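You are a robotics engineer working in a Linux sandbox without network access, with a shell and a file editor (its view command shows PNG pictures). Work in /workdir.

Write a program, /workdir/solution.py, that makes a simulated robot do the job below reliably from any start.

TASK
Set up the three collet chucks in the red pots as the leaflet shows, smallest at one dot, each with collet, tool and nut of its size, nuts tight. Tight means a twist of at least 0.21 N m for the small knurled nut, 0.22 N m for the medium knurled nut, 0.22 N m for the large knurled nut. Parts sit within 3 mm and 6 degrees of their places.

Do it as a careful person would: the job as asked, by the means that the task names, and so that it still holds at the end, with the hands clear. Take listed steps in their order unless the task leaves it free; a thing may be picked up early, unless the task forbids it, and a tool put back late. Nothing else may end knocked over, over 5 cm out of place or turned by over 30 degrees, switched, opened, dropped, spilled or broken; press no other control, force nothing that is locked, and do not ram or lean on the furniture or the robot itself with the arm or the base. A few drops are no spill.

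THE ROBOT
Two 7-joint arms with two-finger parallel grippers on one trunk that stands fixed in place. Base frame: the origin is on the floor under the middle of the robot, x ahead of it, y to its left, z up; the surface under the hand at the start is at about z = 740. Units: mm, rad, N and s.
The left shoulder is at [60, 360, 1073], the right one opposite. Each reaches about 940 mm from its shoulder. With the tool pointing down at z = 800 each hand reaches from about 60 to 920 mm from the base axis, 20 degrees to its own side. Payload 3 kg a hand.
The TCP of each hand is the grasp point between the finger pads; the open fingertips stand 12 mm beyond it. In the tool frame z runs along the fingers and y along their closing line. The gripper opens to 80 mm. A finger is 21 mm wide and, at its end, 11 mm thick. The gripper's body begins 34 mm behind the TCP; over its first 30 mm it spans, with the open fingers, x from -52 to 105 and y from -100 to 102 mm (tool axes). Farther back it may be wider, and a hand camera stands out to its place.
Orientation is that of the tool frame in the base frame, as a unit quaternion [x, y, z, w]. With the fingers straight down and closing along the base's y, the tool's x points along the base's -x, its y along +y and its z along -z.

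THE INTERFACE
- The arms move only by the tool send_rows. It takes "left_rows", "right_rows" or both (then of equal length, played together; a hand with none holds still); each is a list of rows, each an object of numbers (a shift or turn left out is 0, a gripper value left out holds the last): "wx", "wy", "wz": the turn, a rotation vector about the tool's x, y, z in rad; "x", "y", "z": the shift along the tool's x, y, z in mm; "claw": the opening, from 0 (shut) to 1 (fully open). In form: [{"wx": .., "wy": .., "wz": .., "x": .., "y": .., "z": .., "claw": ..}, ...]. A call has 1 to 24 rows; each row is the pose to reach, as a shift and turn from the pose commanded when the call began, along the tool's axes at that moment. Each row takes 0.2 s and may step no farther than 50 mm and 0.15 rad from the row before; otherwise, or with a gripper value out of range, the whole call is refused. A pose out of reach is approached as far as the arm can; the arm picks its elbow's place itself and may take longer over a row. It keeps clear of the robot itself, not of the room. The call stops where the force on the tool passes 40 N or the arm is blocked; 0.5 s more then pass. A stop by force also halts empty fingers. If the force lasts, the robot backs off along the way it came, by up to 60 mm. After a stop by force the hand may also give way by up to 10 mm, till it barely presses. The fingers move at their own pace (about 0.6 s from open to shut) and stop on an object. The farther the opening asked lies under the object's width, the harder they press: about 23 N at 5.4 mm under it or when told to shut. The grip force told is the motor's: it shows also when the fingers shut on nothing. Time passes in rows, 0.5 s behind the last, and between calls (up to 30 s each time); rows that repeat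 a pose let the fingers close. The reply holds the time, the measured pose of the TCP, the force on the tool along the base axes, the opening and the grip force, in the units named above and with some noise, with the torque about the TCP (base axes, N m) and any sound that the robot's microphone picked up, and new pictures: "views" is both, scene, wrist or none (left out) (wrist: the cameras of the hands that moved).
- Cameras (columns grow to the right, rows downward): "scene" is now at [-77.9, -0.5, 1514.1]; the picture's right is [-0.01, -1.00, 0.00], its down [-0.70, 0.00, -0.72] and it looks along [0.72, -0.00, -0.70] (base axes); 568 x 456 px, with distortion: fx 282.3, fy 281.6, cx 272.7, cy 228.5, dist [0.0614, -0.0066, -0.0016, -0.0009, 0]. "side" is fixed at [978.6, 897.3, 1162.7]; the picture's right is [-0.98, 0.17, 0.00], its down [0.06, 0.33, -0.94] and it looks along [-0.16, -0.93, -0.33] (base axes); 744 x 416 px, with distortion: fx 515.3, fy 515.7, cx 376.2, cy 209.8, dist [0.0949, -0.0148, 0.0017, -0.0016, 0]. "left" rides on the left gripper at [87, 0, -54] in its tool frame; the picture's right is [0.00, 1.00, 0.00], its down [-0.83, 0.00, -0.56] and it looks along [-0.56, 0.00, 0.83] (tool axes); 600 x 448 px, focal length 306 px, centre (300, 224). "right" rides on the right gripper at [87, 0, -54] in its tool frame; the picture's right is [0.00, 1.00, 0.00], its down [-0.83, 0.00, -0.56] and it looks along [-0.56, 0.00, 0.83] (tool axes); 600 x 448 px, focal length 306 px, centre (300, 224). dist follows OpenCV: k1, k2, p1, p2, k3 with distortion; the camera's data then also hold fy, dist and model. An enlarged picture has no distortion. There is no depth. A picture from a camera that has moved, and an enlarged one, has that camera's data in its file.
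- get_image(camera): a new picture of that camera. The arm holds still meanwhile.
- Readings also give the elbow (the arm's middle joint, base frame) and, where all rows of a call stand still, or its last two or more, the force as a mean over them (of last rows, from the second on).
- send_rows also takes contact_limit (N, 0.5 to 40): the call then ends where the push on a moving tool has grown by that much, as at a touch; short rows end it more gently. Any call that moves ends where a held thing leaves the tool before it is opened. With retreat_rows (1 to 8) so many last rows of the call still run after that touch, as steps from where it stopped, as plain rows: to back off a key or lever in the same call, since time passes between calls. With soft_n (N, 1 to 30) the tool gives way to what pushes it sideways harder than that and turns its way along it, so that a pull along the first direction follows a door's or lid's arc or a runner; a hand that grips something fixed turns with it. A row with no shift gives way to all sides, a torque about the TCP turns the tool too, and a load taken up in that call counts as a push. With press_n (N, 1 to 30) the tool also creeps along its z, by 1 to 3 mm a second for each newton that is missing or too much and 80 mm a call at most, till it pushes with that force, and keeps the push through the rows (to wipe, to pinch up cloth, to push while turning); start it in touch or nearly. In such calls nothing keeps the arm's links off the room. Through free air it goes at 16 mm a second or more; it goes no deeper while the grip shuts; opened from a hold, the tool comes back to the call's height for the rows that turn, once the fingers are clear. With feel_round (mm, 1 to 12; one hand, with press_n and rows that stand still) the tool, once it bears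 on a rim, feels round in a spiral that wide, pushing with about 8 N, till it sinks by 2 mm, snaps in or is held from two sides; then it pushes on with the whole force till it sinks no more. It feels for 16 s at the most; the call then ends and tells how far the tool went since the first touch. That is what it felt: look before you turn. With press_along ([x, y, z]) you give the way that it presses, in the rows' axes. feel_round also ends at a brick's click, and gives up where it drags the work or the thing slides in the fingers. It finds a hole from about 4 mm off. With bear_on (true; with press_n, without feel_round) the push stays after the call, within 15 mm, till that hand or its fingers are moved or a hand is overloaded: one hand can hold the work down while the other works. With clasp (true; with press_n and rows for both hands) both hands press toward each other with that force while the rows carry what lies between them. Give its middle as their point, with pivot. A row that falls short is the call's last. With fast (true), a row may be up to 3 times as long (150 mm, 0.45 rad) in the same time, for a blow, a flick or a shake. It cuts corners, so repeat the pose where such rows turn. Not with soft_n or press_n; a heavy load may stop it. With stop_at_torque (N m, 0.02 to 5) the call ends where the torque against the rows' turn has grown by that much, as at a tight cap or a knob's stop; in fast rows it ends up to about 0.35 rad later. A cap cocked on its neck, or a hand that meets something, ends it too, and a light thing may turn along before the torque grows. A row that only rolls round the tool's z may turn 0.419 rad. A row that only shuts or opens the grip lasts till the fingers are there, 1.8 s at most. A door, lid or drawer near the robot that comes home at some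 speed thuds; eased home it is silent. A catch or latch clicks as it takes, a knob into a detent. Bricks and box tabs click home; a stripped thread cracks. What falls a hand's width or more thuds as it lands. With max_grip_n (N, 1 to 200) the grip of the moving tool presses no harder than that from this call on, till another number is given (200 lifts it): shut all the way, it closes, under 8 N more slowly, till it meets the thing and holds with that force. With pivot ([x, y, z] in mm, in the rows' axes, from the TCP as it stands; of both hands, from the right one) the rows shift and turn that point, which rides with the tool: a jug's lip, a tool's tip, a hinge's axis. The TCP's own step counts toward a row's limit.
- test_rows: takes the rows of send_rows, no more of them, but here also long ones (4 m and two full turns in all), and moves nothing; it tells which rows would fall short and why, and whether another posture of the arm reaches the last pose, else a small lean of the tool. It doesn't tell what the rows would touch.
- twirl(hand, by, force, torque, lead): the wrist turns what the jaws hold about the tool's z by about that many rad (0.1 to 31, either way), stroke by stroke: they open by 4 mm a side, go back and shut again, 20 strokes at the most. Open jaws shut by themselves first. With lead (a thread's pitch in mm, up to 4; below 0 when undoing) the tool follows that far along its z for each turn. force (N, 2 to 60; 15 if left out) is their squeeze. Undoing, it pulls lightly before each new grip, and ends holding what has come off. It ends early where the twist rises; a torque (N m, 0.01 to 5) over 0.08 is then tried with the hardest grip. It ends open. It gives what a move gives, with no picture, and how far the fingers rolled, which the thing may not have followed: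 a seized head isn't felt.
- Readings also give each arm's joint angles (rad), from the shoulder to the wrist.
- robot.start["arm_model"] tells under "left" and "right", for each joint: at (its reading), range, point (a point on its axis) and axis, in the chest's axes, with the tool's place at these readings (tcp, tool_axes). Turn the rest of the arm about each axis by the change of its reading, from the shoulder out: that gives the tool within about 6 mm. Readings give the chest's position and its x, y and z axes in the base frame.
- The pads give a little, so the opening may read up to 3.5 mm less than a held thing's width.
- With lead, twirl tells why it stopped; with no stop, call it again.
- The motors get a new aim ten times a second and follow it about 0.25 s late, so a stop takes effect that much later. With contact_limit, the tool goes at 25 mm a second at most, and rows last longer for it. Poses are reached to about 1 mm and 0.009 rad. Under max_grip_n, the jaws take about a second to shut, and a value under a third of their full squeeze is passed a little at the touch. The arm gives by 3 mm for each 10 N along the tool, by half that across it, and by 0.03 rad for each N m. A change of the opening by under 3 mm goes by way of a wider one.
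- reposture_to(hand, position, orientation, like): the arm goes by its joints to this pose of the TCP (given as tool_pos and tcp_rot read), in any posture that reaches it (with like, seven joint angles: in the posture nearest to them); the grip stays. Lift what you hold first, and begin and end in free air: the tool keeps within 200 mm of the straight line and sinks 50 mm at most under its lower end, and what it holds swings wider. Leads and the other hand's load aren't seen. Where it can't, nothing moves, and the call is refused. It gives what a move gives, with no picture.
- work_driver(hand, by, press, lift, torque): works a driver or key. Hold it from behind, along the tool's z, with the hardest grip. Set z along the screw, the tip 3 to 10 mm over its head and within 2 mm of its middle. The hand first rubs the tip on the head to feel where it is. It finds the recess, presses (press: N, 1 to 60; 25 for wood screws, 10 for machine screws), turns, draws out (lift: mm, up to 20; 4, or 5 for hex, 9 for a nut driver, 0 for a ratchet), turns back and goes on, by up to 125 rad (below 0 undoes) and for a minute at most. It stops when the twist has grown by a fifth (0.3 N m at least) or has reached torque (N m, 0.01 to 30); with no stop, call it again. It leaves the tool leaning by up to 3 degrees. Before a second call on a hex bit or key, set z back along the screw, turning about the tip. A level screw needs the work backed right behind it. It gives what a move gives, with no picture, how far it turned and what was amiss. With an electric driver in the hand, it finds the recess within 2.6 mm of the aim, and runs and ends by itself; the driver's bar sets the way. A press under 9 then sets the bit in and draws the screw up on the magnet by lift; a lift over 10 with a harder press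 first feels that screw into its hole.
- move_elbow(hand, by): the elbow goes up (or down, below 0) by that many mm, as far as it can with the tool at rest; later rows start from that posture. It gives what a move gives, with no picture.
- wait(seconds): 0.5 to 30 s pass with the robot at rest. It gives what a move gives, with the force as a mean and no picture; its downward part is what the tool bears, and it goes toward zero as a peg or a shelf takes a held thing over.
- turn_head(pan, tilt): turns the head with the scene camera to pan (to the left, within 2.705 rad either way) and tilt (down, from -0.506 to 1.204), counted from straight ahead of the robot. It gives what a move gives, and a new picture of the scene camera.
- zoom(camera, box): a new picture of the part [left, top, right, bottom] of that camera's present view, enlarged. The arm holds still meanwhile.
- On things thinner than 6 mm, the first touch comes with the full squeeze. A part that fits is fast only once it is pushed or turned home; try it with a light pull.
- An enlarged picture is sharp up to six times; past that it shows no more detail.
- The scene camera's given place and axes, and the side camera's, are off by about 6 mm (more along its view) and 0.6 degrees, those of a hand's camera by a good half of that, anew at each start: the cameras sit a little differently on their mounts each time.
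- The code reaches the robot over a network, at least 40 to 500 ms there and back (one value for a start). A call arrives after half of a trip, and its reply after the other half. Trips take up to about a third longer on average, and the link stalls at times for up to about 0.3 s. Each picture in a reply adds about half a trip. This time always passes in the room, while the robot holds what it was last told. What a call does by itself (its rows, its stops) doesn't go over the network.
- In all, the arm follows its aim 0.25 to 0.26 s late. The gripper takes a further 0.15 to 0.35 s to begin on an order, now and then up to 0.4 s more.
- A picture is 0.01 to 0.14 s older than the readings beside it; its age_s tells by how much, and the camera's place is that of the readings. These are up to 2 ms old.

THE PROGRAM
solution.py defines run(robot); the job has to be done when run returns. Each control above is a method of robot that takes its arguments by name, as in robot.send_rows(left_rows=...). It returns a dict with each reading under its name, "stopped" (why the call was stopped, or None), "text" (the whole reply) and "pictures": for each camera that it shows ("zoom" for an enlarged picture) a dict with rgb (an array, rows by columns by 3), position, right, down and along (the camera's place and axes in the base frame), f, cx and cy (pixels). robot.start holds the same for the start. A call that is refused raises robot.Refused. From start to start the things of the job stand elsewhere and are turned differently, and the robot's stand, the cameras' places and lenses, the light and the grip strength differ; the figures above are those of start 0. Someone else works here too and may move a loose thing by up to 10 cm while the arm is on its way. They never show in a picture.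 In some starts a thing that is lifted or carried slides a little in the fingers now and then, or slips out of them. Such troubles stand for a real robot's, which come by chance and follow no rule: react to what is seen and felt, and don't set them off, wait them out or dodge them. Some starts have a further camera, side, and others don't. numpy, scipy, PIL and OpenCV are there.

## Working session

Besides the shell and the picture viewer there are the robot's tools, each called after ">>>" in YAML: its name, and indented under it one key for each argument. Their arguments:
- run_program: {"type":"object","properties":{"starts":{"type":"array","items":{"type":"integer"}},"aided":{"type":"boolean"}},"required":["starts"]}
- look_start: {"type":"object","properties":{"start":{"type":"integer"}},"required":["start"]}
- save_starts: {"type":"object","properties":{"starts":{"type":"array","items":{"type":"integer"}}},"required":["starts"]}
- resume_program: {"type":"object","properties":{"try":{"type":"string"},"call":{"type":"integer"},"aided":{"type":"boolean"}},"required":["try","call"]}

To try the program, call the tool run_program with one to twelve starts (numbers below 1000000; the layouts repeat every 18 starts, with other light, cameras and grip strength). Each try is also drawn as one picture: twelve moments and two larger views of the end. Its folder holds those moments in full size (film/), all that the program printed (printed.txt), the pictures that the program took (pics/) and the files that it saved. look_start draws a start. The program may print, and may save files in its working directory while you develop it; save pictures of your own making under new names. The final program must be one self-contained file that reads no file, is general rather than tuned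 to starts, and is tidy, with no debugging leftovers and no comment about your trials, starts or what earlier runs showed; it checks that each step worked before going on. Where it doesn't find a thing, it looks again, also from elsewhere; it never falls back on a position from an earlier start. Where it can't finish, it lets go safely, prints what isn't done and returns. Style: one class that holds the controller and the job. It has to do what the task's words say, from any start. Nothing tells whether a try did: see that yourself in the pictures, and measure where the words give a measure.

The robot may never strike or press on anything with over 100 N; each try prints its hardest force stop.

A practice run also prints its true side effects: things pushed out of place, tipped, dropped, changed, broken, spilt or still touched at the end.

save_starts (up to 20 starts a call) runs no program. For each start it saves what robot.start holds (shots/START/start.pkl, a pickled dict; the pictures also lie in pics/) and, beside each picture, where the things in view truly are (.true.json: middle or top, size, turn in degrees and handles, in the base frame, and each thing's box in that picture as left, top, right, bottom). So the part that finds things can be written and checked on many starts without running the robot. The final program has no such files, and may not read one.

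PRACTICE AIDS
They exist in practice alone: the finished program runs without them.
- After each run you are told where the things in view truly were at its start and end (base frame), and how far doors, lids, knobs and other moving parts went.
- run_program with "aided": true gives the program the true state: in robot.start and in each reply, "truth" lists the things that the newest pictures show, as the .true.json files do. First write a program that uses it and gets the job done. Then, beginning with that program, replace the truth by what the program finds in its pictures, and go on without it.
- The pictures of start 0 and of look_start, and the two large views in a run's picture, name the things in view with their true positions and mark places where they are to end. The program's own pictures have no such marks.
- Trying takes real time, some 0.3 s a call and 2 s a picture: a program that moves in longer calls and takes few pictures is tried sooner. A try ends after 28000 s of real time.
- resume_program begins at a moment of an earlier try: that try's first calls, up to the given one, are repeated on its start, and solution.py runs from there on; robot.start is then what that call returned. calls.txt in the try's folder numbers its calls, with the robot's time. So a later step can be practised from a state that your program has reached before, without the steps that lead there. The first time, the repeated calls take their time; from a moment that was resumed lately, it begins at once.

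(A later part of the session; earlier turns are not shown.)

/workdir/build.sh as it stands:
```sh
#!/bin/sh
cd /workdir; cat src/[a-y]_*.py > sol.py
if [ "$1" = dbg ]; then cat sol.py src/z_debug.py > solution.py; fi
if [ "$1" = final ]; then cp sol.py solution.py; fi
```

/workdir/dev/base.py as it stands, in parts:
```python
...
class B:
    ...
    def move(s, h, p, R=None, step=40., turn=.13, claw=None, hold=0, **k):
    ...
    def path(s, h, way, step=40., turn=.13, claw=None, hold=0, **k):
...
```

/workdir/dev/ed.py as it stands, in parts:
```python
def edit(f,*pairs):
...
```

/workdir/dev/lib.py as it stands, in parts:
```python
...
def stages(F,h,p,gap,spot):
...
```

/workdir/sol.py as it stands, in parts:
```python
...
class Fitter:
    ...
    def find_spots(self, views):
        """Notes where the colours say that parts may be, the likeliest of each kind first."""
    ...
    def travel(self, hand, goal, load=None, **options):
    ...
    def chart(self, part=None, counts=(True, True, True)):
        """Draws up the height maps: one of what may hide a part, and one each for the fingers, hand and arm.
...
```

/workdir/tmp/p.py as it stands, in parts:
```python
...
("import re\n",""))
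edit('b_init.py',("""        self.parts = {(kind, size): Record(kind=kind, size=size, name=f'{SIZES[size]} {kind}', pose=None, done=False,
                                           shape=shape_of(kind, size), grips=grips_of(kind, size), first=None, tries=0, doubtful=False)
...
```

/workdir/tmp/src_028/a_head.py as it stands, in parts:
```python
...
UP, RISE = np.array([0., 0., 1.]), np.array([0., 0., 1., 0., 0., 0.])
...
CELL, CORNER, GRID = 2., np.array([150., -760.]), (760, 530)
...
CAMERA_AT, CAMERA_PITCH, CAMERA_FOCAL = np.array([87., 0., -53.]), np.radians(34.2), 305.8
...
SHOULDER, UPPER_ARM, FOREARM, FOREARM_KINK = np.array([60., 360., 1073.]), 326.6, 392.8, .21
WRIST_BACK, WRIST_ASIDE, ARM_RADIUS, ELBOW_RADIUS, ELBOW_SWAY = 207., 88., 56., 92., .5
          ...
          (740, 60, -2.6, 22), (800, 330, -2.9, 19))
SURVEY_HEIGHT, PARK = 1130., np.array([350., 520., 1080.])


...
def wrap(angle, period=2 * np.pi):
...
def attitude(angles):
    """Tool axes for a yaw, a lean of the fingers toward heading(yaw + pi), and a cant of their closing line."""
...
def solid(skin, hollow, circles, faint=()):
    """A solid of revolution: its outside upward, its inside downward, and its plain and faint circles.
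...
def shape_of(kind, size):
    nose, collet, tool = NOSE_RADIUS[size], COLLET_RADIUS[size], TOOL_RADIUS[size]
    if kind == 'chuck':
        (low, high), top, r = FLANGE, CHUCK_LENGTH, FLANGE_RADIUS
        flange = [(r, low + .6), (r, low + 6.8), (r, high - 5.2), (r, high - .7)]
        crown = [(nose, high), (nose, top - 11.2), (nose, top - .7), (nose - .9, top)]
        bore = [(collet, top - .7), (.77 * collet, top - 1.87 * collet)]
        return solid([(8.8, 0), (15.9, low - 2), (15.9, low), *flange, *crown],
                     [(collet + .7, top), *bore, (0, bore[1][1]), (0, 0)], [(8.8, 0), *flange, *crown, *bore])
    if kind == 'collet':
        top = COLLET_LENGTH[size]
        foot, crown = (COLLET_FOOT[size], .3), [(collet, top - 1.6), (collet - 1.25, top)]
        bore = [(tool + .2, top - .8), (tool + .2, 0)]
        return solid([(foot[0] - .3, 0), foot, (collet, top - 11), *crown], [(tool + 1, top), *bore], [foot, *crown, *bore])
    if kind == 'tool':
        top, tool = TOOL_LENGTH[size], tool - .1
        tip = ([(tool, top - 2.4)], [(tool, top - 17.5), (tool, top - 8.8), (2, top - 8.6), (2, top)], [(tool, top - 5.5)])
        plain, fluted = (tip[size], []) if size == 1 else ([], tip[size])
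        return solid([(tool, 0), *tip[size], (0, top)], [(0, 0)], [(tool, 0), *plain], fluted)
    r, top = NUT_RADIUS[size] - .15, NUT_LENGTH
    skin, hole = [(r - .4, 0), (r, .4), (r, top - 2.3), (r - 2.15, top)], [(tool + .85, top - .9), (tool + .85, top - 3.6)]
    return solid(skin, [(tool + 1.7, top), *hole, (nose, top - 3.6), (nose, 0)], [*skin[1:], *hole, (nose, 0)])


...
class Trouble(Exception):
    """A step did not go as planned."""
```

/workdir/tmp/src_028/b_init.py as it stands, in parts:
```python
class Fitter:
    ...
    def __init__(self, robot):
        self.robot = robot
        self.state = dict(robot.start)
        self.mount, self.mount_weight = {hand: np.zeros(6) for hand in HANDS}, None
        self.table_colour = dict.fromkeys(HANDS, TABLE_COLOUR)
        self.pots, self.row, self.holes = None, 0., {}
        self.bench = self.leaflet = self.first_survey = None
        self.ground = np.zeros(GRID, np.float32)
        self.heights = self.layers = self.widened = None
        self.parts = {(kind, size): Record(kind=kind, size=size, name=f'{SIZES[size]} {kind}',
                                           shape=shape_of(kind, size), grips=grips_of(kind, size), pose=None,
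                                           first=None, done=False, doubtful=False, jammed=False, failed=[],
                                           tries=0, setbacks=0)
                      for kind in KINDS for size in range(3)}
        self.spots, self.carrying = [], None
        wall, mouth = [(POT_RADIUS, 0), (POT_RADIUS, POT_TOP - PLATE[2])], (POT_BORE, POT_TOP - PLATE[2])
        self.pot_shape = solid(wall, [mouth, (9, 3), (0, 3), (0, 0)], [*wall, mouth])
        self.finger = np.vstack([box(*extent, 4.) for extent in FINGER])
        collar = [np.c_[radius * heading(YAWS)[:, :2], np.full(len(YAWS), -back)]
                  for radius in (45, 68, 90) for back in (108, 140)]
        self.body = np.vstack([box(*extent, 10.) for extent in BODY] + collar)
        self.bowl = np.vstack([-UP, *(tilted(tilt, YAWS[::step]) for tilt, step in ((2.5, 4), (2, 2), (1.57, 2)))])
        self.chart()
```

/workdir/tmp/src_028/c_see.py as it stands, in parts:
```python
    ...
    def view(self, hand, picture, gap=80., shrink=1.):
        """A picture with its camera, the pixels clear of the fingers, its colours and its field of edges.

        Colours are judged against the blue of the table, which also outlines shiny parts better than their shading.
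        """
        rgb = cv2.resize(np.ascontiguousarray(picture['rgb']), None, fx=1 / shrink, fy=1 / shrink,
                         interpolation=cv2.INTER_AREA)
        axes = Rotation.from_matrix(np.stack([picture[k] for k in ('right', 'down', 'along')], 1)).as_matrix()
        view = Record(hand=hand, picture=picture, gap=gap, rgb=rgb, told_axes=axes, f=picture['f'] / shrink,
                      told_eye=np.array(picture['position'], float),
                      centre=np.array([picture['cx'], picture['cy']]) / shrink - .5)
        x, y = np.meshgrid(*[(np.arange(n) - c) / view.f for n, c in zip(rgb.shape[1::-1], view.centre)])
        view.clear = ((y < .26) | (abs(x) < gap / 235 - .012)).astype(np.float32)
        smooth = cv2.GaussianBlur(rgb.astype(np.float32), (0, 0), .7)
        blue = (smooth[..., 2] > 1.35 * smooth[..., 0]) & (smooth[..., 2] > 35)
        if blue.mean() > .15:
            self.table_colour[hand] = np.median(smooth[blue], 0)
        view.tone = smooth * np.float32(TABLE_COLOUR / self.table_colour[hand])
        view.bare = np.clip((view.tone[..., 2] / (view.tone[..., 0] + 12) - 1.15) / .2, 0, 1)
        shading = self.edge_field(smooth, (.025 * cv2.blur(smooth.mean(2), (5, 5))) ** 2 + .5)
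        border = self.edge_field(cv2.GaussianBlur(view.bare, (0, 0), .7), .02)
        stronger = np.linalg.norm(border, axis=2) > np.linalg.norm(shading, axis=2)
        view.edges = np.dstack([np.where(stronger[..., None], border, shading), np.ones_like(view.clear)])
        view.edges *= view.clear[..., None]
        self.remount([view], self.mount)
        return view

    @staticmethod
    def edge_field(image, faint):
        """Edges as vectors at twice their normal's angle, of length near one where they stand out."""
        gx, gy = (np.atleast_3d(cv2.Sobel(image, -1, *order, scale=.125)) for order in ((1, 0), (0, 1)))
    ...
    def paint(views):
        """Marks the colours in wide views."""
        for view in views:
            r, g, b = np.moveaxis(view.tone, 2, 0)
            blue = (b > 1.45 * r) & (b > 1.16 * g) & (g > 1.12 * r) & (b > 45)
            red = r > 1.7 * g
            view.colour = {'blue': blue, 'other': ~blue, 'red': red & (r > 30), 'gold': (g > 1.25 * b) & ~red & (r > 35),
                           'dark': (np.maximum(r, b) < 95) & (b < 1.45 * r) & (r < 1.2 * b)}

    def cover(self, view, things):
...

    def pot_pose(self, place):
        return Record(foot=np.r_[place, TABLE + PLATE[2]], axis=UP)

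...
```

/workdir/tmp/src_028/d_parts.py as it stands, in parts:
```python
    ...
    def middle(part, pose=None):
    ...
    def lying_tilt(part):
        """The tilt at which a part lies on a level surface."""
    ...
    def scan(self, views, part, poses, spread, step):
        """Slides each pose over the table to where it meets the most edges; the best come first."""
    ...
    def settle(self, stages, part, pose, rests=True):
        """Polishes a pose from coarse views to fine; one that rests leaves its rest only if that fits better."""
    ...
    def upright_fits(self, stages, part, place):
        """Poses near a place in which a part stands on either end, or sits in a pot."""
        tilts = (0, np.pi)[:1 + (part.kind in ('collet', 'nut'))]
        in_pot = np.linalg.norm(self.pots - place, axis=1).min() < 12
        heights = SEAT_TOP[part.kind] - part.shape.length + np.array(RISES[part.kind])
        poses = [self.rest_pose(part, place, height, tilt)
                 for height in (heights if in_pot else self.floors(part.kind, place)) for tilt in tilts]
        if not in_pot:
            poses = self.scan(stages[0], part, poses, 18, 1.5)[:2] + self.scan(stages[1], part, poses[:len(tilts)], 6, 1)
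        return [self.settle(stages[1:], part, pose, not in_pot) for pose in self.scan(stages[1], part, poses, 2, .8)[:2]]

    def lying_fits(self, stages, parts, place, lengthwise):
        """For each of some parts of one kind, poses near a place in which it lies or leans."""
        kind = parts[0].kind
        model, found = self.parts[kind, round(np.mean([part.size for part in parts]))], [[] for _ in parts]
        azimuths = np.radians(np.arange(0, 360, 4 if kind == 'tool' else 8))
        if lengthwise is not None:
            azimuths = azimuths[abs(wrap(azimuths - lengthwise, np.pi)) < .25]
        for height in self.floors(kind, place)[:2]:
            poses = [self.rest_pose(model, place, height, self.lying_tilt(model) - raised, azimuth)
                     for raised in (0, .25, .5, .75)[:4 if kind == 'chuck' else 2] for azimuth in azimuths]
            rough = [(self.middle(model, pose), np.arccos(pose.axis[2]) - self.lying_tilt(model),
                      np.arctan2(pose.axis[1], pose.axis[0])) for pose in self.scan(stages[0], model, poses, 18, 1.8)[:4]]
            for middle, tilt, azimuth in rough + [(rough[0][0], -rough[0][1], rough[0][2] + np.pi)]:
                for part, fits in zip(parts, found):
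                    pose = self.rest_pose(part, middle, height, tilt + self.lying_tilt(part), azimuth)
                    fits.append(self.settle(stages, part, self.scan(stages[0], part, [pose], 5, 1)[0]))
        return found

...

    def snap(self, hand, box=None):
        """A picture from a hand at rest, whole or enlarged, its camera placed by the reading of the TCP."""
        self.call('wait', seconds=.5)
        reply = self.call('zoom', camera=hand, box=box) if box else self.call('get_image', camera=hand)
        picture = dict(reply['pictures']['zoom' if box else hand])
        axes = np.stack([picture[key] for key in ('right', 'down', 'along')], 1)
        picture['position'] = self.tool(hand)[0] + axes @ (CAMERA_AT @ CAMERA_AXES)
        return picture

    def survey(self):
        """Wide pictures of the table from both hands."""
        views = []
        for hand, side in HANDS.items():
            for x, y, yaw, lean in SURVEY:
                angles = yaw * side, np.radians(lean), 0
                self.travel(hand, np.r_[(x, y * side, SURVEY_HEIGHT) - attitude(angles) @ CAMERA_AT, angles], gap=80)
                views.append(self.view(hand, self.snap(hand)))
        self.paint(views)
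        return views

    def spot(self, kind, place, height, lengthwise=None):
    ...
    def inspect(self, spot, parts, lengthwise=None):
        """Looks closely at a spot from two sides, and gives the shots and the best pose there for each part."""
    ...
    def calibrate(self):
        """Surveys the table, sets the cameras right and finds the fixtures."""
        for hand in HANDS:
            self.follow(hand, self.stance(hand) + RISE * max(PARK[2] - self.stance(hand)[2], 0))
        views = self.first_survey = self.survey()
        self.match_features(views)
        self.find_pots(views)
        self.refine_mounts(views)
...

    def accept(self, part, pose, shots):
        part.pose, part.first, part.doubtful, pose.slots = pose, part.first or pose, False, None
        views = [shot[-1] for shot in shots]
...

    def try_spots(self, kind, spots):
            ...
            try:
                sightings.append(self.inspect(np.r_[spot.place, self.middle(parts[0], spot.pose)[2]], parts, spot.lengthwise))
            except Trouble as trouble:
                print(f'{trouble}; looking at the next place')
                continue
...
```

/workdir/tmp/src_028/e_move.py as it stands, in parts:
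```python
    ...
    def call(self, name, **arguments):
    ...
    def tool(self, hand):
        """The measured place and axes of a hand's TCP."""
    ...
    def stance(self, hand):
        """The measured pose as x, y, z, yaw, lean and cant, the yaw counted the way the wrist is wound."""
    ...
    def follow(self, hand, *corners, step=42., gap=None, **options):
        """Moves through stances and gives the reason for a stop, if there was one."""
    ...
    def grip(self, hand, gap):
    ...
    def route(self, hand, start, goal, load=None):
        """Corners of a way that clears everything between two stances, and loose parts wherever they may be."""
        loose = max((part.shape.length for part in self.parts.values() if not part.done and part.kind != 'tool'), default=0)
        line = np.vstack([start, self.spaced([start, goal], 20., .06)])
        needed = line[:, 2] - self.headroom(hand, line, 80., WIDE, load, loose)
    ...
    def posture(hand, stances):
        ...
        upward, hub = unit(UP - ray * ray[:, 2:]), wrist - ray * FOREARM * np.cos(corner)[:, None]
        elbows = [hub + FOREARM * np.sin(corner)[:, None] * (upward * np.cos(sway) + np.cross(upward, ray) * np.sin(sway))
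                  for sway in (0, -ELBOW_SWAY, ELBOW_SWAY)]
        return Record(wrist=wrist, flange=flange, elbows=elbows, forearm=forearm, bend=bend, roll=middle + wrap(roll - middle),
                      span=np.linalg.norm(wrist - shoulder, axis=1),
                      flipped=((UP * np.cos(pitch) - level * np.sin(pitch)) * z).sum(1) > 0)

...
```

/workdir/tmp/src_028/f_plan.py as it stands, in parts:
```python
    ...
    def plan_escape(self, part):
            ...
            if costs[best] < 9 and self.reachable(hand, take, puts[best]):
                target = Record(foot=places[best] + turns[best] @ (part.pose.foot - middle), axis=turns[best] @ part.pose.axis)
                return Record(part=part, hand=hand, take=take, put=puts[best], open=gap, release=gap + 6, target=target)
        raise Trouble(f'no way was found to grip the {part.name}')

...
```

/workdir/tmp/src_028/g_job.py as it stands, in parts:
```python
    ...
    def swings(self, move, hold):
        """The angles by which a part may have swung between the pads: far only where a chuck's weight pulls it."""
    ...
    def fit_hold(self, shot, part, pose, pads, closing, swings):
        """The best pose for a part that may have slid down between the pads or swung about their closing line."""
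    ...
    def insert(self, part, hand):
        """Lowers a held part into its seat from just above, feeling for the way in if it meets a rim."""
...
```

```bash
cd /workdir && cat src/g_job.py src/z_debug.py
```

```text
    # ---------------------------------------------------------------- handling

    def pinch(self, move):
        """Grips a part after a last look from just above it, notes its pose in the hand and gives the gap."""
        part, hand = move.part, move.hand
        part.failed.append(move)
        self.chart(part)
        lift = max(-self.headroom(hand, move.take[None], 80., ROOMY)[0], 40.)
        self.travel(hand, move.take + RISE * lift, gap=80)
        shot = self.shoot(hand, self.middle(part), part.shape.length * .55 + 22)
        seen = self.polish(shot[1:2], part.shape, part.pose, 4 * np.eye(6)[:2], (4., 2.))
        seen = self.polish(shot[2:], part.shape, seen, 4 * np.eye(6)[:2], (1.6, 1.))
        shift = (seen.foot - part.pose.foot) / 2
        if seen.match < .6 * part.pose.match or np.linalg.norm(shift) > 1:
            shift = 0 * shift
            if not any(np.linalg.norm(other.take[:3] - move.take[:3]) < 20 for other in part.failed[-2:-1]):
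                raise Trouble(f'the {part.name} may have been moved')
        stance = move.take + np.r_[shift, 0, 0, 0]
        self.go(hand, stance + RISE * lift, gap=move.open)
        self.trim(hand, stance + RISE * lift, 1.)
        if self.follow(hand, stance + RISE * 3, step=5., contact_limit=6):
            raise Trouble(f'the hand met something beside the {part.name}')
        self.follow(hand, stance, contact_limit=4)
        if self.tool(hand)[0][2] > stance[2] + 2.5:
            raise Trouble(f'the hand did not get down to the {part.name}')
        gap = self.grip(hand, 0)
        place, axes = self.tool(hand)
        hold = Record(foot=(part.pose.foot + shift - place) @ axes, axis=part.pose.axis @ axes)
        self.carrying = Record(move=move, back=stance, hold=hold)
        self.chart(part, (False, False, False))
        return gap

    def take(self, move):
        """Grips a part across its axis, which the pads bring square between them."""
        part, (height, width, *_), gap = move.part, move.grip, self.pinch(move)
        hold = self.carrying.hold
        pads, hold.axis = (hold.foot + hold.axis * height) * (1, 0, 1), unit(hold.axis * (1, 0, 1))
        hold.foot = pads - hold.axis * height
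        if part.kind == 'chuck' and height > FLANGE[1]:
            self.check_size(part, gap)
        if not width - 4.2 < gap < width + 1.5:
            raise Trouble(f'the fingers closed to {gap} mm on the {part.name}')

    def check_size(self, part, gap):
        """Exchanges two chucks in the records if the width of the nose in the fingers is that of the other."""
        for size, radius in enumerate(NOSE_RADIUS):
            other = self.parts['chuck', size]
            if other is not part and not other.done and abs(gap + .2 - 2 * radius) < .8:
                part.pose, other.pose, other.doubtful = other.pose, part.pose, True
                raise Trouble(f'the {part.name} is really the {other.name}')

    def load(self):
        """Points of the part in the hand, in the tool's frame."""
        return placed(self.carrying.move.part.shape.cloud[::12], self.carrying.hold)

    def swings(self, move, hold):
        """The angles by which a part may have swung between the pads: far only where a chuck's weight pulls it."""
        part, play = move.part, 0 if move.part.kind == 'tool' else 8
        levers = [np.cross(attitude(stance[3:])[2], hold.axis * (CHUCK_BALANCE - move.grip[0]))[1]
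                  for stance in (move.take, self.stance(move.hand)) if part.kind == 'chuck'] or [0]
        return np.radians(np.arange(-64 if min(levers) < -8 else -play, (64 if max(levers) > 8 else play) + 1, 2))

    def fit_hold(self, shot, part, pose, pads, closing, swings):
        """The best pose for a part that may have slid down between the pads or swung about their closing line."""
        tried, freedom, aside = [], np.zeros((4, 6)), unit(np.cross(closing, UP))
        shifts = np.array([UP * z + aside * x for z in np.arange(-14, 3.1) for x in np.arange(-4, 4.1)])
        for angle in swings:
            swing = turn(closing * angle)
            swung = Record(foot=pads + swing @ (pose.foot - pads), axis=swing @ pose.axis)
            found, total = self.support(shot[1:2], lambda view: self.outline(view, part.shape, swung), shifts)
            merit = found / total - np.linalg.norm(shifts * (.006, .006, .002), axis=1) - .06 * abs(angle)
            tried.append(Record(foot=swung.foot + shifts[merit.argmax()], axis=swung.axis, merit=merit.max()))
        freedom[:3, :3], freedom[3, 3:] = (UP, closing * .5, aside * .5), closing * .02 * (len(swings) > 1)
        fits = [pose] + sorted(tried, key=lambda pose: -pose.merit)[:3]
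        for view in shot[1:]:
            fits = [self.polish([view], part.shape, fit, freedom, (1.6, 1.)) for fit in fits]
        return max(fits, key=lambda fit: fit.match + .02 * (fit is fits[0]))

    def check_hold(self):
        """Looks at the part in the hand; if it has slid, notes its new pose there and says so."""
        move, hold = self.carrying.move, self.carrying.hold
        part, hand, (place, axes) = move.part, move.hand, self.tool(move.hand)
        if self.state[f'{hand}_finger_gap'] < move.grip[1] - 5:
            raise Trouble(f'the {part.name} has left the fingers')
        pose = Record(foot=place + axes @ hold.foot, axis=axes @ hold.axis)
        shot = self.shoot(hand, pose.foot + pose.axis * part.shape.length / 2, part.shape.length * .45 + 16)
        seen = self.fit_hold(shot, part, pose, pose.foot + pose.axis * move.grip[0], axes[:, 1], self.swings(move, hold))
        if seen.match < .8 * SEEN:
            raise Trouble(f'the {part.name} sits askew in the fingers')
        slid = np.linalg.norm(seen.foot - pose.foot) > 2.2 or np.linalg.norm(seen.axis - pose.axis) > .035
        if slid:
            self.carrying.hold = Record(foot=(seen.foot - place) @ axes, axis=seen.axis @ axes)
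        return slid

    def slant(self):
        return np.arctan2(self.carrying.hold.axis[0], -self.carrying.hold.axis[2])

    def aim(self):
        """The stance that brings the part in the hand to its target, the yaw as planned."""
        move = self.carrying.move
        yaw, axis = move.put[3], move.target.axis
        angles = yaw, wrap(self.slant() + np.arctan2(axis @ heading(yaw), axis[2])), 0
        return np.r_[move.target.foot - attitude(angles) @ self.carrying.hold.foot, angles]

    def hover(self, height):
        """Brings the part in the hand over its target, until a look shows that it has not slid on the way."""
        for _ in range(3):
            if not self.check_hold():
                break
            self.go(self.carrying.move.hand, self.aim() + RISE * height, step=15.)
        return self.aim()

    def lower(self, hand, stance, limit):
        """Lowers a held part until it bears, slowly at the last; gives how far above the stance that was."""
        if self.tool(hand)[0][2] < stance[2] + 4 or not self.follow(hand, stance + RISE * 3, step=5., contact_limit=limit):
            self.follow(hand, stance - RISE * 1.5, step=1.5, contact_limit=limit)
        return self.tool(hand)[0][2] - stance[2]

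    def insert(self, part, hand):
        """Lowers a held part into its seat from just above, feeling for the way in if it meets a rim."""
        depth, limit = ENTRY[part.kind](part.size), 8 if part.kind == 'chuck' else 4
        for _ in range(3):
            stance = self.hover(depth + 20)
            self.go(hand, stance + RISE * (depth + 11))
            self.trim(hand, stance + RISE * (depth + 11))
            short = self.lower(hand, stance, limit)
            if short > DROP_IN[part.kind] and part.kind != 'chuck':
                self.call('send_rows', **{f'{hand}_rows': [{'z': 0.}] * 3}, press_n=6, feel_round=4,
                          press_along=list(-self.tool(hand)[1][2]))
                short = self.lower(hand, np.r_[self.stance(hand)[:2], stance[2:]], limit)
            if short < DROP_IN[part.kind]:
                return
            self.go(hand, np.r_[self.stance(hand)[:2], stance[2] + depth + 20, stance[3:]], step=10.)
        raise Trouble(f'the {part.name} did not go in')

    def carry(self, move):
        """Takes the part in the hand to its target, or to another if it has swung; gives the move as it was made."""
        part, hand = move.part, move.hand
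        self.go(hand, self.stance(hand) + RISE * (90 if part.kind == 'chuck' else 30), step=10.)
        if part.kind == 'chuck' and self.check_hold():
            slant = 5 * round(np.degrees(self.slant()) / 5)
            if slant != move.key[2]:
                move = self.plan(part, {(*move.key[:2], slant, None): [(0, self.stance(hand), move.open)]})
                if not move:
                    raise Trouble(f'the {part.name} has swung too far')
                self.carrying.move = move
        if self.at_pot(part, move.target):
            self.travel(hand, self.aim() + RISE * (ENTRY[part.kind](part.size) + 20), self.load())
            self.insert(part, hand)
        else:
            self.travel(hand, self.aim() + RISE * 40, self.load())
            self.lower(hand, self.hover(40), 4)
        return move

    def handle(self, part):
        """Makes one move with a part and looks where it has come to."""
        move = self.plan(part) if len(part.failed) % 4 < 3 else None
        if not move:
            return self.dislodge(part)
        hand = move.hand
        self.take(move)
        if (part.kind == 'chuck' and self.at_pot(part) and self.at_pot(part, move.target)
                and abs(move.put[4] - move.take[4]) < .02):
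            self.go(hand, self.stance(hand) + RISE * 3)
            self.go(hand, np.r_[self.aim()[:2], self.tool(hand)[0][2], self.aim()[3:]])
            self.lower(hand, self.aim(), 8)
        else:
            move = self.carry(move)
        return self.let_go(move)

    def dislodge(self, part):
        """Moves a part that cannot be gripped well where it is to a free place on the table."""
        move = self.plan_escape(part)
        if self.pinch(move) < 2:
            raise Trouble(f'the fingers missed the {part.name}')
        lift = RISE * (30 + part.shape.length * (part.kind == 'chuck'))
        self.go(move.hand, self.stance(move.hand) + lift, step=6.)
        self.travel(move.hand, move.put + lift, self.load())
        self.lower(move.hand, move.put + RISE * 1.5, 4)
        self.let_go(move)

    def let_go(self, move):
        part, hand = move.part, move.hand
        part.pose, part.failed = Record(foot=move.target.foot, axis=move.target.axis), []
        self.grip(hand, move.release)
        self.carrying = None
        self.go(hand, self.stance(hand) + RISE * 45, step=15.)
        self.look_again(part)

    def rise_of(self, part):
        """How far a part in its pot stands above its seat; None if it is elsewhere or awry."""
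        if part.pose and part.pose.axis[2] > np.cos(np.radians(5)):
            top, seat = part.pose.foot + part.pose.axis * part.shape.length, self.seat(part)
            if np.linalg.norm(top[:2] - seat.foot[:2]) < 2.5:
                return top[2] - TABLE - SEAT_TOP[part.kind]
        return None

    def twirl(self, hand, angle):
        """Runs a nut down by an angle or until it resists; tells whether it took the whole twist."""
        for by in np.full(2, angle / 2) if angle > 14 else [angle]:
            stopped = self.call('twirl', hand=hand, by=float(by), lead=THREAD_PITCH, torque=TWIST_ASKED)['stopped']
            if stopped:
                return 'torque asked' in stopped
        return False

    def wring(self, hand, start, gap):
        """Tightens a nut by slow strokes with the hardest grip; tells whether it was felt to bear on its seat.

        Fingers too weak for the whole twist slip round the nut, but draw it tighter with each stroke.
        """
        def stroke(twist):
            self.go(hand, start)
            self.grip(hand, 0)
            rows = [{'wz': float(angle)} for angle in np.cumsum([.03] * 8 + [.11] * 16)]
            stopped = self.call('send_rows', **{f'{hand}_rows': rows}, stop_at_torque=twist)['stopped']
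            self.grip(hand, gap)
            return bool(stopped)

        bears = any(stroke(TWIST_FELT) for _ in range(3))
        for _ in range(WRING_STROKES if bears else 0):
            if stroke(TWIST_ASKED):
                break
        return bears

    def tighten(self, part):
        """Screws down a nut that sits on its thread; it is done if it bears and is seen to have come down."""
        self.chart(part, (False, True, True))
        way, gap = np.clip(self.rise_of(part) + NUT_TRAVEL, 0, NUT_TRAVEL), part.grips[0][1] + 14
        centre = np.r_[self.seat(part).foot[:2], TABLE + SEAT_TOP['nut'] - NUT_TRAVEL + 6]
        hand = min(HANDS, key=lambda hand: np.linalg.norm(centre - SHOULDER * (1, HANDS[hand], 1)))
        down = np.r_[centre, self.bearing(hand, centre) + HANDS[hand] * np.mean(ROLL_RANGE) + 1, 0, 0]
        start = down + RISE * way * .75
        self.travel(hand, start + RISE * 45, gap=gap)
        self.trim(hand, start + RISE * 45, 1.)
        if self.follow(hand, start, step=5., contact_limit=5):
            raise Trouble(f'the hand met something over the {part.name}')
        if part.jammed:
            self.call('twirl', hand=hand, by=-4, lead=-THREAD_PITCH)
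            self.grip(hand, gap)
        self.trim(hand, start)
        bears = self.twirl(hand, 2 * np.pi * way / THREAD_PITCH + 1.5) or self.wring(hand, down, gap)
        self.go(hand, self.stance(hand) + RISE * 45, step=15.)
        self.look_again(part)
        rise = self.rise_of(part)
        part.done = bears and rise is not None and abs(rise + NUT_TRAVEL) < 1.5
        part.jammed = bears and not part.done
        if not part.done:
            raise Trouble(f'the {part.name} is not tight')

    def advance(self, part):
        """Takes the next step with a part whose pose is known."""
        rise = self.rise_of(part)
        if part.kind == 'nut' and rise is not None and rise < 2.5:
            self.tighten(part)
        elif not self.seated(part):
            self.handle(part)
        part.done = part.done or self.seated(part)

    def seated(self, part):
        rise = self.rise_of(part)
        return part.kind != 'nut' and rise is not None and abs(rise) < 2

    def recover(self):
        """Gets the hands clear after a step went wrong, putting back what is held."""
        if self.carrying:
            part, hand, back = self.carrying.move.part, self.carrying.move.hand, self.carrying.back
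            if self.state[f'{hand}_finger_gap'] > 2:
                self.chart(part, (False, False, False))
                if np.linalg.norm(self.stance(hand) - back) > 3:
                    self.follow(hand, *self.route(hand, self.stance(hand), back + RISE * 60, self.load()))
                    self.lower(hand, back, 4)
                self.grip(hand, self.state[f'{hand}_finger_gap'] + 10)
            self.carrying = None
        for hand in HANDS:
            if self.tool(hand)[0][2] < TABLE + 200:
                self.follow(hand, self.stance(hand) + RISE * 60, step=15.)

    def set_up(self, kind):
        """Works on the three parts of a kind in turn until each is seen in its place."""
        parts = [part for part in self.parts.values() if part.kind == kind]
        while todo := [part for part in parts if not part.done and part.tries < MOST_TRIES]:
            part = min(todo, key=lambda part: (bool(part.pose) and not part.doubtful, part.setbacks))
            try:
                if not part.pose:
                    self.search(part)
                    part.tries += 0 if part.pose else MOST_TRIES / 3
                elif part.doubtful:
                    self.look_again(part)
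                else:
                    self.advance(part)
                    part.tries += .4
            except Trouble as trouble:
                print(f'{trouble}; trying again')
                part.tries, part.setbacks, part.doubtful = part.tries + 1, part.setbacks + (not self.carrying), True
                self.recover()
        if not all(part.done for part in parts):
            raise Trouble(f'not every {kind} could be set up')

    def run(self):
        try:
            self.calibrate()
            for kind in KINDS:
                self.set_up(kind)
        except Trouble as trouble:
            print(f'Giving up: {trouble}')
        try:
            self.recover()
            self.chart()
            for hand in HANDS:
                self.park(hand)
        except Trouble as trouble:
            print(f'Could not park: {trouble}')
        missing = [part.name for part in self.parts.values() if not part.done]
        print('Not done: ' + ', '.join(missing) if missing else 'All three chucks are set up.')


def run(robot):
    Fitter(robot).run()


# ======================================================================= DEBUG (dev only)
import pickle, time, traceback
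NAMES={'chuck':['small collet chuck','medium collet chuck','large collet chuck'],'collet':[s+' gold collet' for s in SIZES],'tool':['black twist drill','silver edge finder','grey spot drill'],'nut':[s+' knurled nut' for s in SIZES]}
np.set_printoptions(linewidth=200,suppress=True,precision=2)
LIMIT=3600; TIGHTEN=(0,1,2); DROP={}
class Dbg(Fitter):
    n=0; truth={}; t=0; k=0; calls=None; dropped=()
    def log(s,*a): print(f'[{s.n} {s.t:.0f}s]',*a,flush=True)
    def call(s,name,**a):
        if s.t>LIMIT: raise RuntimeError('time limit')
        s.calls=s.calls or open('log.txt','w',1)
        if s.armed is not None and name=='send_rows' and 'contact_limit' not in a:
            h=[k for k in a if k.endswith('_rows')][0]
            if s.armed<len(a[h]):
                for row in a[h][s.armed:]: row['claw']=min(s.state[h[:-5]+'_finger_gap']/80+.12,1)
                a[h]=a[h][:s.armed+3]; s.armed=None; s.call(name,**a); s.log('DROP at',s.stance(h[:-5])); s.grip(h[:-5],0); raise Trouble('dropped for practice')
            s.armed-=len(a[h])
        r=super().call(name,**a); s.n+=1; s.t=r.get('time_s',s.t)
        if r.get('truth'): s.truth={**s.truth,**{t['name']:t for t in r['truth']}}
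        h=a.get('hand') or ([k for k in a if k.endswith('_rows')] or ['     '])[0][:-5]
        if name=='test_rows':
            if 'fall short' in r['text']: s.log('TEST',r['text'][:100])
        elif h:
            print(s.n,f'{s.t:.0f}',name,h,len(a.get(h+'_rows',())),a.get('contact_limit',''),s.stance(h),r[h+'_contact_force'],r[h+'_finger_gap'],r[h+'_grip_force'],r[h+'_joint angles'],r[h+'_elbow'],r['stopped'] or '',*[l for l in r['text'].split('\n') if 'sound' in l or 'heard' in l],file=s.calls)
            if name=='twirl' or 'feel_round' in a or r['stopped'] and 'as much as was asked' not in r['stopped'] and 'amount asked' not in r['stopped']:
                s.log('  ',name,str(r['stopped'])[:100],r[h+'_tool_pos'],r[h+'_contact_force'],r[h+'_finger_gap'],r['text'].split('rolled')[-1][:24].replace('\n',' ')*(name=='twirl'))
        return r
    def follow(s,hand,*corners,**o):
        r=super().follow(hand,*corners,**o); e=s.stance(hand)-corners[-1]
        if not r and (abs(e[:3]).max()>4 or abs(e[3:]).max()>.04): s.log('SHORT',hand,corners[-1],e,s.state[hand+'_joint angles'])
        return r
    def err(s,part,pose):
        t=s.truth.get(NAMES[part.kind][part.size]); c=pose.foot+pose.axis*part.shape.length/2
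        o=f'{c.round()} t{np.degrees(np.arccos(np.clip(pose.axis[2],-1,1))):.0f} m{getattr(pose,"match",0):.2f}'
        if t: o+=f' E{(c-t["centre"]).round(1)} tt{t["tilt"]}'
        if getattr(pose,'slots',None) is not None: o+=f' sl {np.degrees(pose.slots):.0f}'+(f'/{(t["yaw"]+90)%180:.0f}' if t else '')
        return o
    def dump(s,tag,**d):
        s.k+=1
        d.update(mount=s.mount,pots=s.pots,holes=s.holes,row=s.row,truth=s.truth,heights=s.heights.astype(np.float16),poses={k:p.pose for k,p in s.parts.items()},
                 firsts={k:p.first for k,p in s.parts.items()},done={k:p.done for k,p in s.parts.items()},state={k:v for k,v in s.state.items() if k.startswith(tuple(HANDS))},spotlist=[dict(vars(p),shape=None) for p in s.spots])
        import gzip; pickle.dump(d,gzip.open(f'd{s.n:04d}_{tag}.pkl.gz','wb',1))
    def pics(s,shots): return [(v[0].hand,{k:x for k,x in v[0].picture.items()},v[0].gap) for v in shots]
    def refine_mounts(s,views):
        if len(views)==12: return super().refine_mounts(views)
        s.dump('calib',views=s.pics([[v] for v in views]),weight=s.mount_weight,ground=s.ground,bench=s.bench,leaflet=s.leaflet)
        super().refine_mounts(views)
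    def read_dots(s,v):
        super().read_dots(v); s.log('dots',s.pots.ravel())
    def shoot(s,*a):
        s.shot=super().shoot(*a); return s.shot
    def mark_changes(s,v):
        s.dump('survey',views=s.pics([[x] for x in v])); super().mark_changes(v)
    def try_spots(s,kind,spots):
        s.log('spots',kind,' '.join(f'({p.place[0]:.0f},{p.place[1]:.0f}){getattr(p.pose,"merit",0):.0f}' for p in spots),'| true',[s.truth[n]['centre'] for n in NAMES[kind] if n in s.truth]); super().try_spots(kind,spots)
    def inspect(s,spot,parts,lengthwise=None):
        t=time.process_time(); shots,poses=super().inspect(spot,parts,lengthwise)
        s.dump('insp',spot=spot,keys=[(p.kind,p.size) for p in parts],shots=s.pics(shots),fits=poses,lengthwise=lengthwise)
        if len(parts)>1 or not poses[0]: s.log('insp',parts[0].kind,spot.round(),' '.join(f'{p.size}:{q.match:.2f}/{q.merit:.0f}' for p,q in zip(parts,poses) if q),f'cpu {time.process_time()-t:.1f}')
        return shots,poses
    def accept(s,part,pose,shots):
        super().accept(part,pose,shots); s.log(' =',part.name,s.err(part,pose))
    def plan(s,part,takes=None,**o):
        t=time.process_time(); m=super().plan(part,takes,**o)
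        if not m: return s.log('NOPLAN',part.name)
        s.log('REPLAN' if takes else 'TIGHTPLAN' if o else 'PLAN',part.name,m.hand,m.key[1:],m.take,m.put,round(m.open),round(m.release),f'cost {m.cost:.1f} cpu {time.process_time()-t:.1f}'); return m
    def pinch(s,move):
        try: gap=super().pinch(move)
        except Trouble:
            s.dump('last',key=(move.part.kind,move.part.size),shots=s.pics([s.shot])); raise
        s.log(' took',s.state[move.hand+'_finger_gap'],s.state[move.hand+'_grip_force'],'N'); return gap
    def fit_hold(s,shot,part,pose,pads,closing,swings):
        seen=super().fit_hold(shot,part,pose,pads,closing,swings)
        s.dump('hold',key=(part.kind,part.size),shots=s.pics([shot]),fits=[pose,seen],tool=s.tool(shot[0].hand),pads=pads,swings=swings)
        s.log(' hold',s.err(part,pose),'| seen',s.err(part,seen)); return seen
    def let_go(s,m):
        s.log(' let go',s.stance(m.hand)); super().let_go(m)
    def wring(s,*a):
        n=s.n; r=super().wring(*a); s.log('  wring',r,(s.n-n)//4,'strokes'); return r
    def tighten(s,part):
        def ang(): return s.truth[NAMES['nut'][part.size]]['yaw']-s.truth[NAMES['chuck'][part.size]]['yaw'] if s.truth else 0
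        if part.size in TIGHTEN:
            if not hasattr(part,'y0'): part.y0=ang()
            super().tighten(part); s.log('TIGHT',part.name,'phi',wrap(part.y0-ang(),360))
        else: part.done=True
    armed=None
    def carry(s,move):
        if move.part.kind in DROP and move.part.name not in s.dropped:
            s.dropped+=(move.part.name,); s.armed=np.random.randint(2,20)
        try: return super().carry(move)
        finally: s.armed=None
    def plan_escape(s,part):
        t=time.process_time(); m=super().plan_escape(part); s.log('ESCAPE',part.name,m.hand,m.take,m.put,round(m.open),f'cpu {time.process_time()-t:.1f}'); return m
    def set_up(s,kind):
        for p in s.parts.values():
            if p.kind==kind and getattr(s,'bad',{}).get(p.size):
                p.done=True; p.pose=Record(foot=np.array(s.truth[NAMES[kind][p.size]]['centre'])-UP*p.shape.length/2,axis=UP)
        try: super().set_up(kind)
        except Trouble:
            if not DROP: raise
            s.bad=getattr(s,'bad',{})
            for p in s.parts.values():
                if p.kind==kind and not p.done: s.log('FAILED',p.name,s.truth[NAMES[kind][p.size]]['centre'],s.truth[NAMES[kind][p.size]]['tilt']); s.bad[p.size]=p.done=True
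def run(robot):
    d=Dbg(robot)
    try: d.run()
    except Exception as e: print(traceback.format_exc() if 'time limit' not in str(e) else 'TIME')
    print(' '*2100); print('END',d.n,d.t,''.join('+' if p.done else '-' for p in d.parts.values()))
```

```bash
cd /workdir && cat dev/ed.py && cat > /tmp/t1.py <<'EOF'
import sys; sys.path.insert(0,'dev')
from ed import edit
edit('src/a_head.py',
("""        return solid([(foot[0] - .3, 0), foot, (collet, top - 11), *crown], [(tool + 1, top), *bore], [foot, *crown, *bore])
""","""        skin = [(foot[0] - .3, 0), foot, (collet, top - 11), *crown]
        return solid(skin, [(tool + 1, top), *bore], [foot, *crown, *bore])
"""),
("""        tip = ([(tool, top - 2.4)], [(tool, top - 17.5), (tool, top - 8.8), (2, top - 8.6), (2, top)], [(tool, top - 5.5)])
        plain, fluted = (tip[size], []) if size == 1 else ([], tip[size])
        return solid([(tool, 0), *tip[size], (0, top)], [(0, 0)], [(tool, 0), *plain], fluted)
""","""        stepped = [(tool, top - 17.5), (tool, top - 8.8), (2, top - 8.6), (2, top)]
        tip = ([(tool, top - 2.4)], stepped, [(tool, top - 5.5)])[size]
        plain, fluted = (tip, []) if tip is stepped else ([], tip)
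        return solid([(tool, 0), *tip, (0, top)], [(0, 0)], [(tool, 0), *plain], fluted)
"""),
("""    skin, hole = [(r - .4, 0), (r, .4), (r, top - 2.3), (r - 2.15, top)], [(tool + .85, top - .9), (tool + .85, top - 3.6)]
""","""    skin = [(r - .4, 0), (r, .4), (r, top - 2.3), (r - 2.15, top)]
    hole = [(tool + .85, top - .9), (tool + .85, top - 3.6)]
"""))
edit('src/c_see.py',
("""        view = Record(hand=hand, picture=picture, gap=gap, rgb=rgb, told_axes=axes, f=picture['f'] / shrink,
                      told_eye=np.array(picture['position'], float),
                      centre=np.array([picture['cx'], picture['cy']]) / shrink - .5)
""","""        view = Record(hand=hand, rgb=rgb, told_axes=axes, told_eye=np.array(picture['position'], float),
                      f=picture['f'] / shrink, centre=np.array([picture['cx'], picture['cy']]) / shrink - .5)
"""),
("""            view.colour = {'blue': blue, 'other': ~blue, 'red': red & (r > 30), 'gold': (g > 1.25 * b) & ~red & (r > 35),
""","""            view.colour = {'blue': blue, 'other': ~blue, 'red': red & (r > 30),
                           'gold': (g > 1.25 * b) & ~red & (r > 35),
"""),
("""    def pot_pose(self, place):
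""","""    @staticmethod
    def pot_pose(place):
"""))
edit('src/d_parts.py',
("""            poses = self.scan(stages[0], part, poses, 18, 1.5)[:2] + self.scan(stages[1], part, poses[:len(tilts)], 6, 1)
        return [self.settle(stages[1:], part, pose, not in_pot) for pose in self.scan(stages[1], part, poses, 2, .8)[:2]]
""","""            far = self.scan(stages[0], part, poses, 18, 1.5)[:2]
            poses = far + self.scan(stages[1], part, poses[:len(tilts)], 6, 1)
        poses = self.scan(stages[1], part, poses, 2, .8)[:2]
        return [self.settle(stages[1:], part, pose, not in_pot) for pose in poses]
"""),
("""            rough = [(self.middle(model, pose), np.arccos(pose.axis[2]) - self.lying_tilt(model),
                      np.arctan2(pose.axis[1], pose.axis[0])) for pose in self.scan(stages[0], model, poses, 18, 1.8)[:4]]
""","""            rough = [(self.middle(model, pose), np.arccos(pose.axis[2]) - self.lying_tilt(model),
                      np.arctan2(pose.axis[1], pose.axis[0]))
                     for pose in self.scan(stages[0], model, poses, 18, 1.8)[:4]]
"""),
("""    def snap(self, hand, box=None):""","""    def snap(self, hand, window=None):"""),
("""        reply = self.call('zoom', camera=hand, box=box) if box else self.call('get_image', camera=hand)
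        picture = dict(reply['pictures']['zoom' if box else hand])
""","""        reply = self.call('zoom', camera=hand, box=window) if window else self.call('get_image', camera=hand)
        picture = dict(reply['pictures']['zoom' if window else hand])
"""),
("""            try:
                sightings.append(self.inspect(np.r_[spot.place, self.middle(parts[0], spot.pose)[2]], parts, spot.lengthwise))
""","""            middle = np.r_[spot.place, self.middle(parts[0], spot.pose)[2]]
            try:
                sightings.append(self.inspect(middle, parts, spot.lengthwise))
"""))
edit('src/e_move.py',
("""        loose = max((part.shape.length for part in self.parts.values() if not part.done and part.kind != 'tool'), default=0)
""","""        loose = max([0] + [part.shape.length for part in self.parts.values() if not part.done and part.kind != 'tool'])
"""),
("""        elbows = [hub + FOREARM * np.sin(corner)[:, None] * (upward * np.cos(sway) + np.cross(upward, ray) * np.sin(sway))
                  for sway in (0, -ELBOW_SWAY, ELBOW_SWAY)]
        return Record(wrist=wrist, flange=flange, elbows=elbows, forearm=forearm, bend=bend, roll=middle + wrap(roll - middle),
                      span=np.linalg.norm(wrist - shoulder, axis=1),
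""","""        upward = upward * FOREARM * np.sin(corner)[:, None]
        elbows = [hub + upward * np.cos(sway) + np.cross(upward, ray) * np.sin(sway)
                  for sway in (0, -ELBOW_SWAY, ELBOW_SWAY)]
        return Record(wrist=wrist, flange=flange, elbows=elbows, forearm=forearm, bend=bend,
                      roll=middle + wrap(roll - middle), span=np.linalg.norm(wrist - shoulder, axis=1),
"""),
("""        strain = (np.maximum(arm.span - 635, 0) / 36) ** 2 + np.maximum(.6 - play, 0) * 2 + \\
            np.maximum(.7 - arm.bend, 0) * 3 + 3 * arm.flipped
""","""        strain = ((np.maximum(arm.span - 635, 0) / 36) ** 2 + np.maximum(.6 - play, 0) * 2 +
                  np.maximum(.7 - arm.bend, 0) * 3 + 3 * arm.flipped)
"""))
edit('src/f_plan.py',
("""                target = Record(foot=places[best] + turns[best] @ (part.pose.foot - middle), axis=turns[best] @ part.pose.axis)
                return Record(part=part, hand=hand, take=take, put=puts[best], open=gap, release=gap + 6, target=target)
""","""                foot, axis = places[best] + turns[best] @ (part.pose.foot - middle), turns[best] @ part.pose.axis
                return Record(part=part, hand=hand, take=take, put=puts[best], open=gap, release=gap + 6,
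                              target=Record(foot=foot, axis=axis))
"""))
edit('src/g_job.py',
("""        self.follow(hand, stance, contact_limit=4)
        if self.tool(hand)[0][2] > stance[2] + 2.5:
""","""        if self.follow(hand, stance, contact_limit=4) and self.tool(hand)[0][2] > stance[2] + 2.5:
            self.follow(hand, stance, contact_limit=4)
        if self.tool(hand)[0][2] > stance[2] + 2.5:
"""),
("""        seen = self.fit_hold(shot, part, pose, pose.foot + pose.axis * move.grip[0], axes[:, 1], self.swings(move, hold))
""","""        pads = pose.foot + pose.axis * move.grip[0]
        seen = self.fit_hold(shot, part, pose, pads, axes[:, 1], self.swings(move, hold))
"""),
("""        if self.tool(hand)[0][2] < stance[2] + 4 or not self.follow(hand, stance + RISE * 3, step=5., contact_limit=limit):
""","""        near = self.tool(hand)[0][2] < stance[2] + 4
        if near or not self.follow(hand, stance + RISE * 3, step=5., contact_limit=limit):
"""))
edit('src/z_debug.py',
("""    def pics(s,shots):""","""    def view(s,hand,picture,gap=80.,shrink=1.):
        v=super().view(hand,picture,gap,shrink); v.picture,v.gap=picture,gap; return v
    def pics(s,shots):"""))
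EOF
python3 /tmp/t1.py && ./build.sh && python3 dev/lint.py; grep -n "\.picture\|\.gap" dev/*.py | head
```

```text
def edit(f,*pairs):
    f='/workdir/src/'+f; s=open(f).read()
    for a,b in pairs:
        assert s.count(a)==1,(f,a,s.count(a))
        s=s.replace(a,b)
    open(f,'w').write(s)
def between(f,a,b,new):
    f='/workdir/src/'+f; s=open(f).read(); i=s.index(a); j=s.index(b,i) if b else len(s)
    open(f,'w').write(s[:i]+new+s[j:])
dev/e8.py:16:                a=F.shoot(h,spot,110)[0].picture; F.call('wait',seconds=1.); b=F.shoot(h,spot,110)[0].picture
dev/u10.py:7:    for v in st[2]: v.picture=NoneTraceback (most recent call last):
  File "/tmp/t1.py", line 3, in <module>
    edit('src/a_head.py',
    ~~~~^^^^^^^^^^^^^^^^^
    ("""        return solid([(foot[0] - .3, 0), foot, (collet, top - 11), *crown], [(tool + 1, top), *bore], [foot, *crown, *bore])
    ^^^^^^^^^^^^^^^^^^^^^^^^^^^^^^^^^^^^^^^^^^^^^^^^^^^^^^^^^^^^^^^^^^^^^^^^^^^^^^^^^^^^^^^^^^^^^^^^^^^^^^^^^^^^^^^^^^^^^^^^^^^^^^^^
    ...<13 lines>...
        hole = [(tool + .85, top - .9), (tool + .85, top - 3.6)]
        ^^^^^^^^^^^^^^^^^^^^^^^^^^^^^^^^^^^^^^^^^^^^^^^^^^^^^^^^
    """))
    ^^^^^
  File "/workdir/dev/ed.py", line 2, in edit
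    f='/workdir/src/'+f; s=open(f).read()
                           ~~~~^^^
FileNotFoundError: [Errno 2] No such file or directory: '/workdir/src/src/a_head.py'
```

```bash
cd /workdir && sed -i "s#edit('src/#edit('#" /tmp/t1.py && python3 /tmp/t1.py && ./build.sh && python3 dev/lint.py; ./build.sh final; python3 -c "import solution"; cp -r src tmp/src_029
```

```text
unused local read_dots view
unused local find_fixtures view
UNDEFINED follow gap
UNDEFINED follow step
1658 lines
```

```bash
cd /workdir && cat > /tmp/t2.py <<'EOF'
import sys; sys.path.insert(0,'dev')
from ed import edit
edit('a_head.py',
("""SURVEY_HEIGHT, PARK = 1130., np.array([350., 520., 1080.])
""","""SURVEY_HEIGHTS, PARK = (1130., 1170., 1150.), np.array([350., 520., 1080.])
"""),
("""    \"\"\"A step did not go as planned.\"\"\"

""","""    \"\"\"A step did not go as planned.\"\"\"


# A fit that finds nothing to work on in its pictures ends a step just as trouble does.
FAULTS = (Trouble, ValueError, cv2.error)

"""))
edit('b_init.py',
("""        self.bench = self.leaflet = self.first_survey = None
""","""        self.bench = self.leaflet = self.first_survey = self.survey_height = None
"""))
edit('d_parts.py',
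("""                self.travel(hand, np.r_[(x, y * side, SURVEY_HEIGHT) - attitude(angles) @ CAMERA_AT, angles], gap=80)
""","""                eye = x, y * side, self.survey_height
                self.travel(hand, np.r_[eye - attitude(angles) @ CAMERA_AT, angles], gap=80)
"""),
("""            self.follow(hand, self.stance(hand) + RISE * max(PARK[2] - self.stance(hand)[2], 0))
        views""","""            self.follow(hand, self.stance(hand) + RISE * max(PARK[2] - self.stance(hand)[2], 0))
        self.ground, self.spots = np.zeros(GRID, np.float32), []
        self.chart()
        views"""),
("""    def accept(self, part, pose, shots):
""","""    def get_bearings(self):
        \"\"\"Calibrates, from another height again if the fixtures are not made out.\"\"\"
        for height in SURVEY_HEIGHTS:
            self.survey_height = height
            try:
                return self.calibrate()
            except FAULTS as trouble:
                print(f'{trouble}; looking again from elsewhere')
        raise Trouble('the things on the table were not made out')

    def accept(self, part, pose, shots):
"""))
edit('g_job.py',
("""            except Trouble as trouble:
                print(f'{trouble}; trying again')""","""            except FAULTS as trouble:
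                print(f'{trouble}; trying again')"""),
("""            self.calibrate()
""","""            self.get_bearings()
"""),
("""        except Trouble as trouble:
            print(f'Giving up""","""        except FAULTS as trouble:
            print(f'Giving up"""),
("""        except Trouble as trouble:
            print(f'Could not park""","""        except FAULTS as trouble:
            print(f'Could not park"""))
EOF
python3 /tmp/t2.py && ./build.sh && python3 dev/lint.py; grep -n SURVEY_HEIGHT dev/*.py src/*.py | head; cat dev/odd.sh dev/brief.sh; ls runs 2>/dev/null | tail -3; ls
```

```text
unused local read_dots view
unused local find_fixtures view
UNDEFINED follow gap
UNDEFINED follow step
1675 lines
src/a_head.py:77:SURVEY_HEIGHTS, PARK = (1130., 1170., 1150.), np.array([350., 520., 1080.])
src/d_parts.py:318:        for height in SURVEY_HEIGHTS:
#!/bin/sh
# odd.sh RUN : everything out of the ordinary
for f in /workdir/runs/$1_start*/printed.txt; do echo "== ${f#/workdir/runs/}" $(grep TIGHT\  $f | sed 's/.*phi//' | tr '\n' ' ') $(grep " took" $f | head -1 | awk '{print $(NF-1)}')N; grep "again\|SHORT\|stopped in\|NOPLAN\|ESCAPE\|REPLAN\|Giving\|Not done\|Error\|TIME\|FAILED\|NUDGE" $f | sed 's/  */ /g; s/; the commanded pose.*//' | cut -c1-${2:-150}; done
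#!/bin/sh
# brief.sh RUN_START : condensed log
grep -v "^ *$" /workdir/runs/$1/printed.txt | grep -v " hold \| let go\| took \|TEST\|dropped for\| spots .*  |" | sed 's/  */ /g; s/ cpu [0-9.]*//; s/| true.*//' | awk '{k=$0; sub(/^\[[0-9]+ [0-9]+s\]/,"",k); if(k!=p) print; p=k}' | cut -c1-${2:-170}
028_start24
028_start27
028_start29
__pycache__
build.sh
dev
pics
runs
shots
sol.py
solution.py
src
start0
tmp
```

```bash
cd /workdir && python3 - <<'EOF'
import sys; sys.path.insert(0,'dev')
from ed import edit
edit('z_debug.py',
("LIMIT=3600; TIGHTEN=(0,1,2); DROP={}","LIMIT=5000; TIGHTEN=(); DROP={'chuck','collet','tool','nut'}; FAILCAL=1+np.random.default_rng().integers(2)"),
("    def read_dots(s,v):","""    def find_spots(s,v):
        super().find_spots(v)
        if SURVEY_HEIGHTS.index(s.survey_height)<FAILCAL: raise Trouble('practice failure')
    def read_dots(s,v):"""))
EOF
./build.sh dbg
```

```text
(no output)
```

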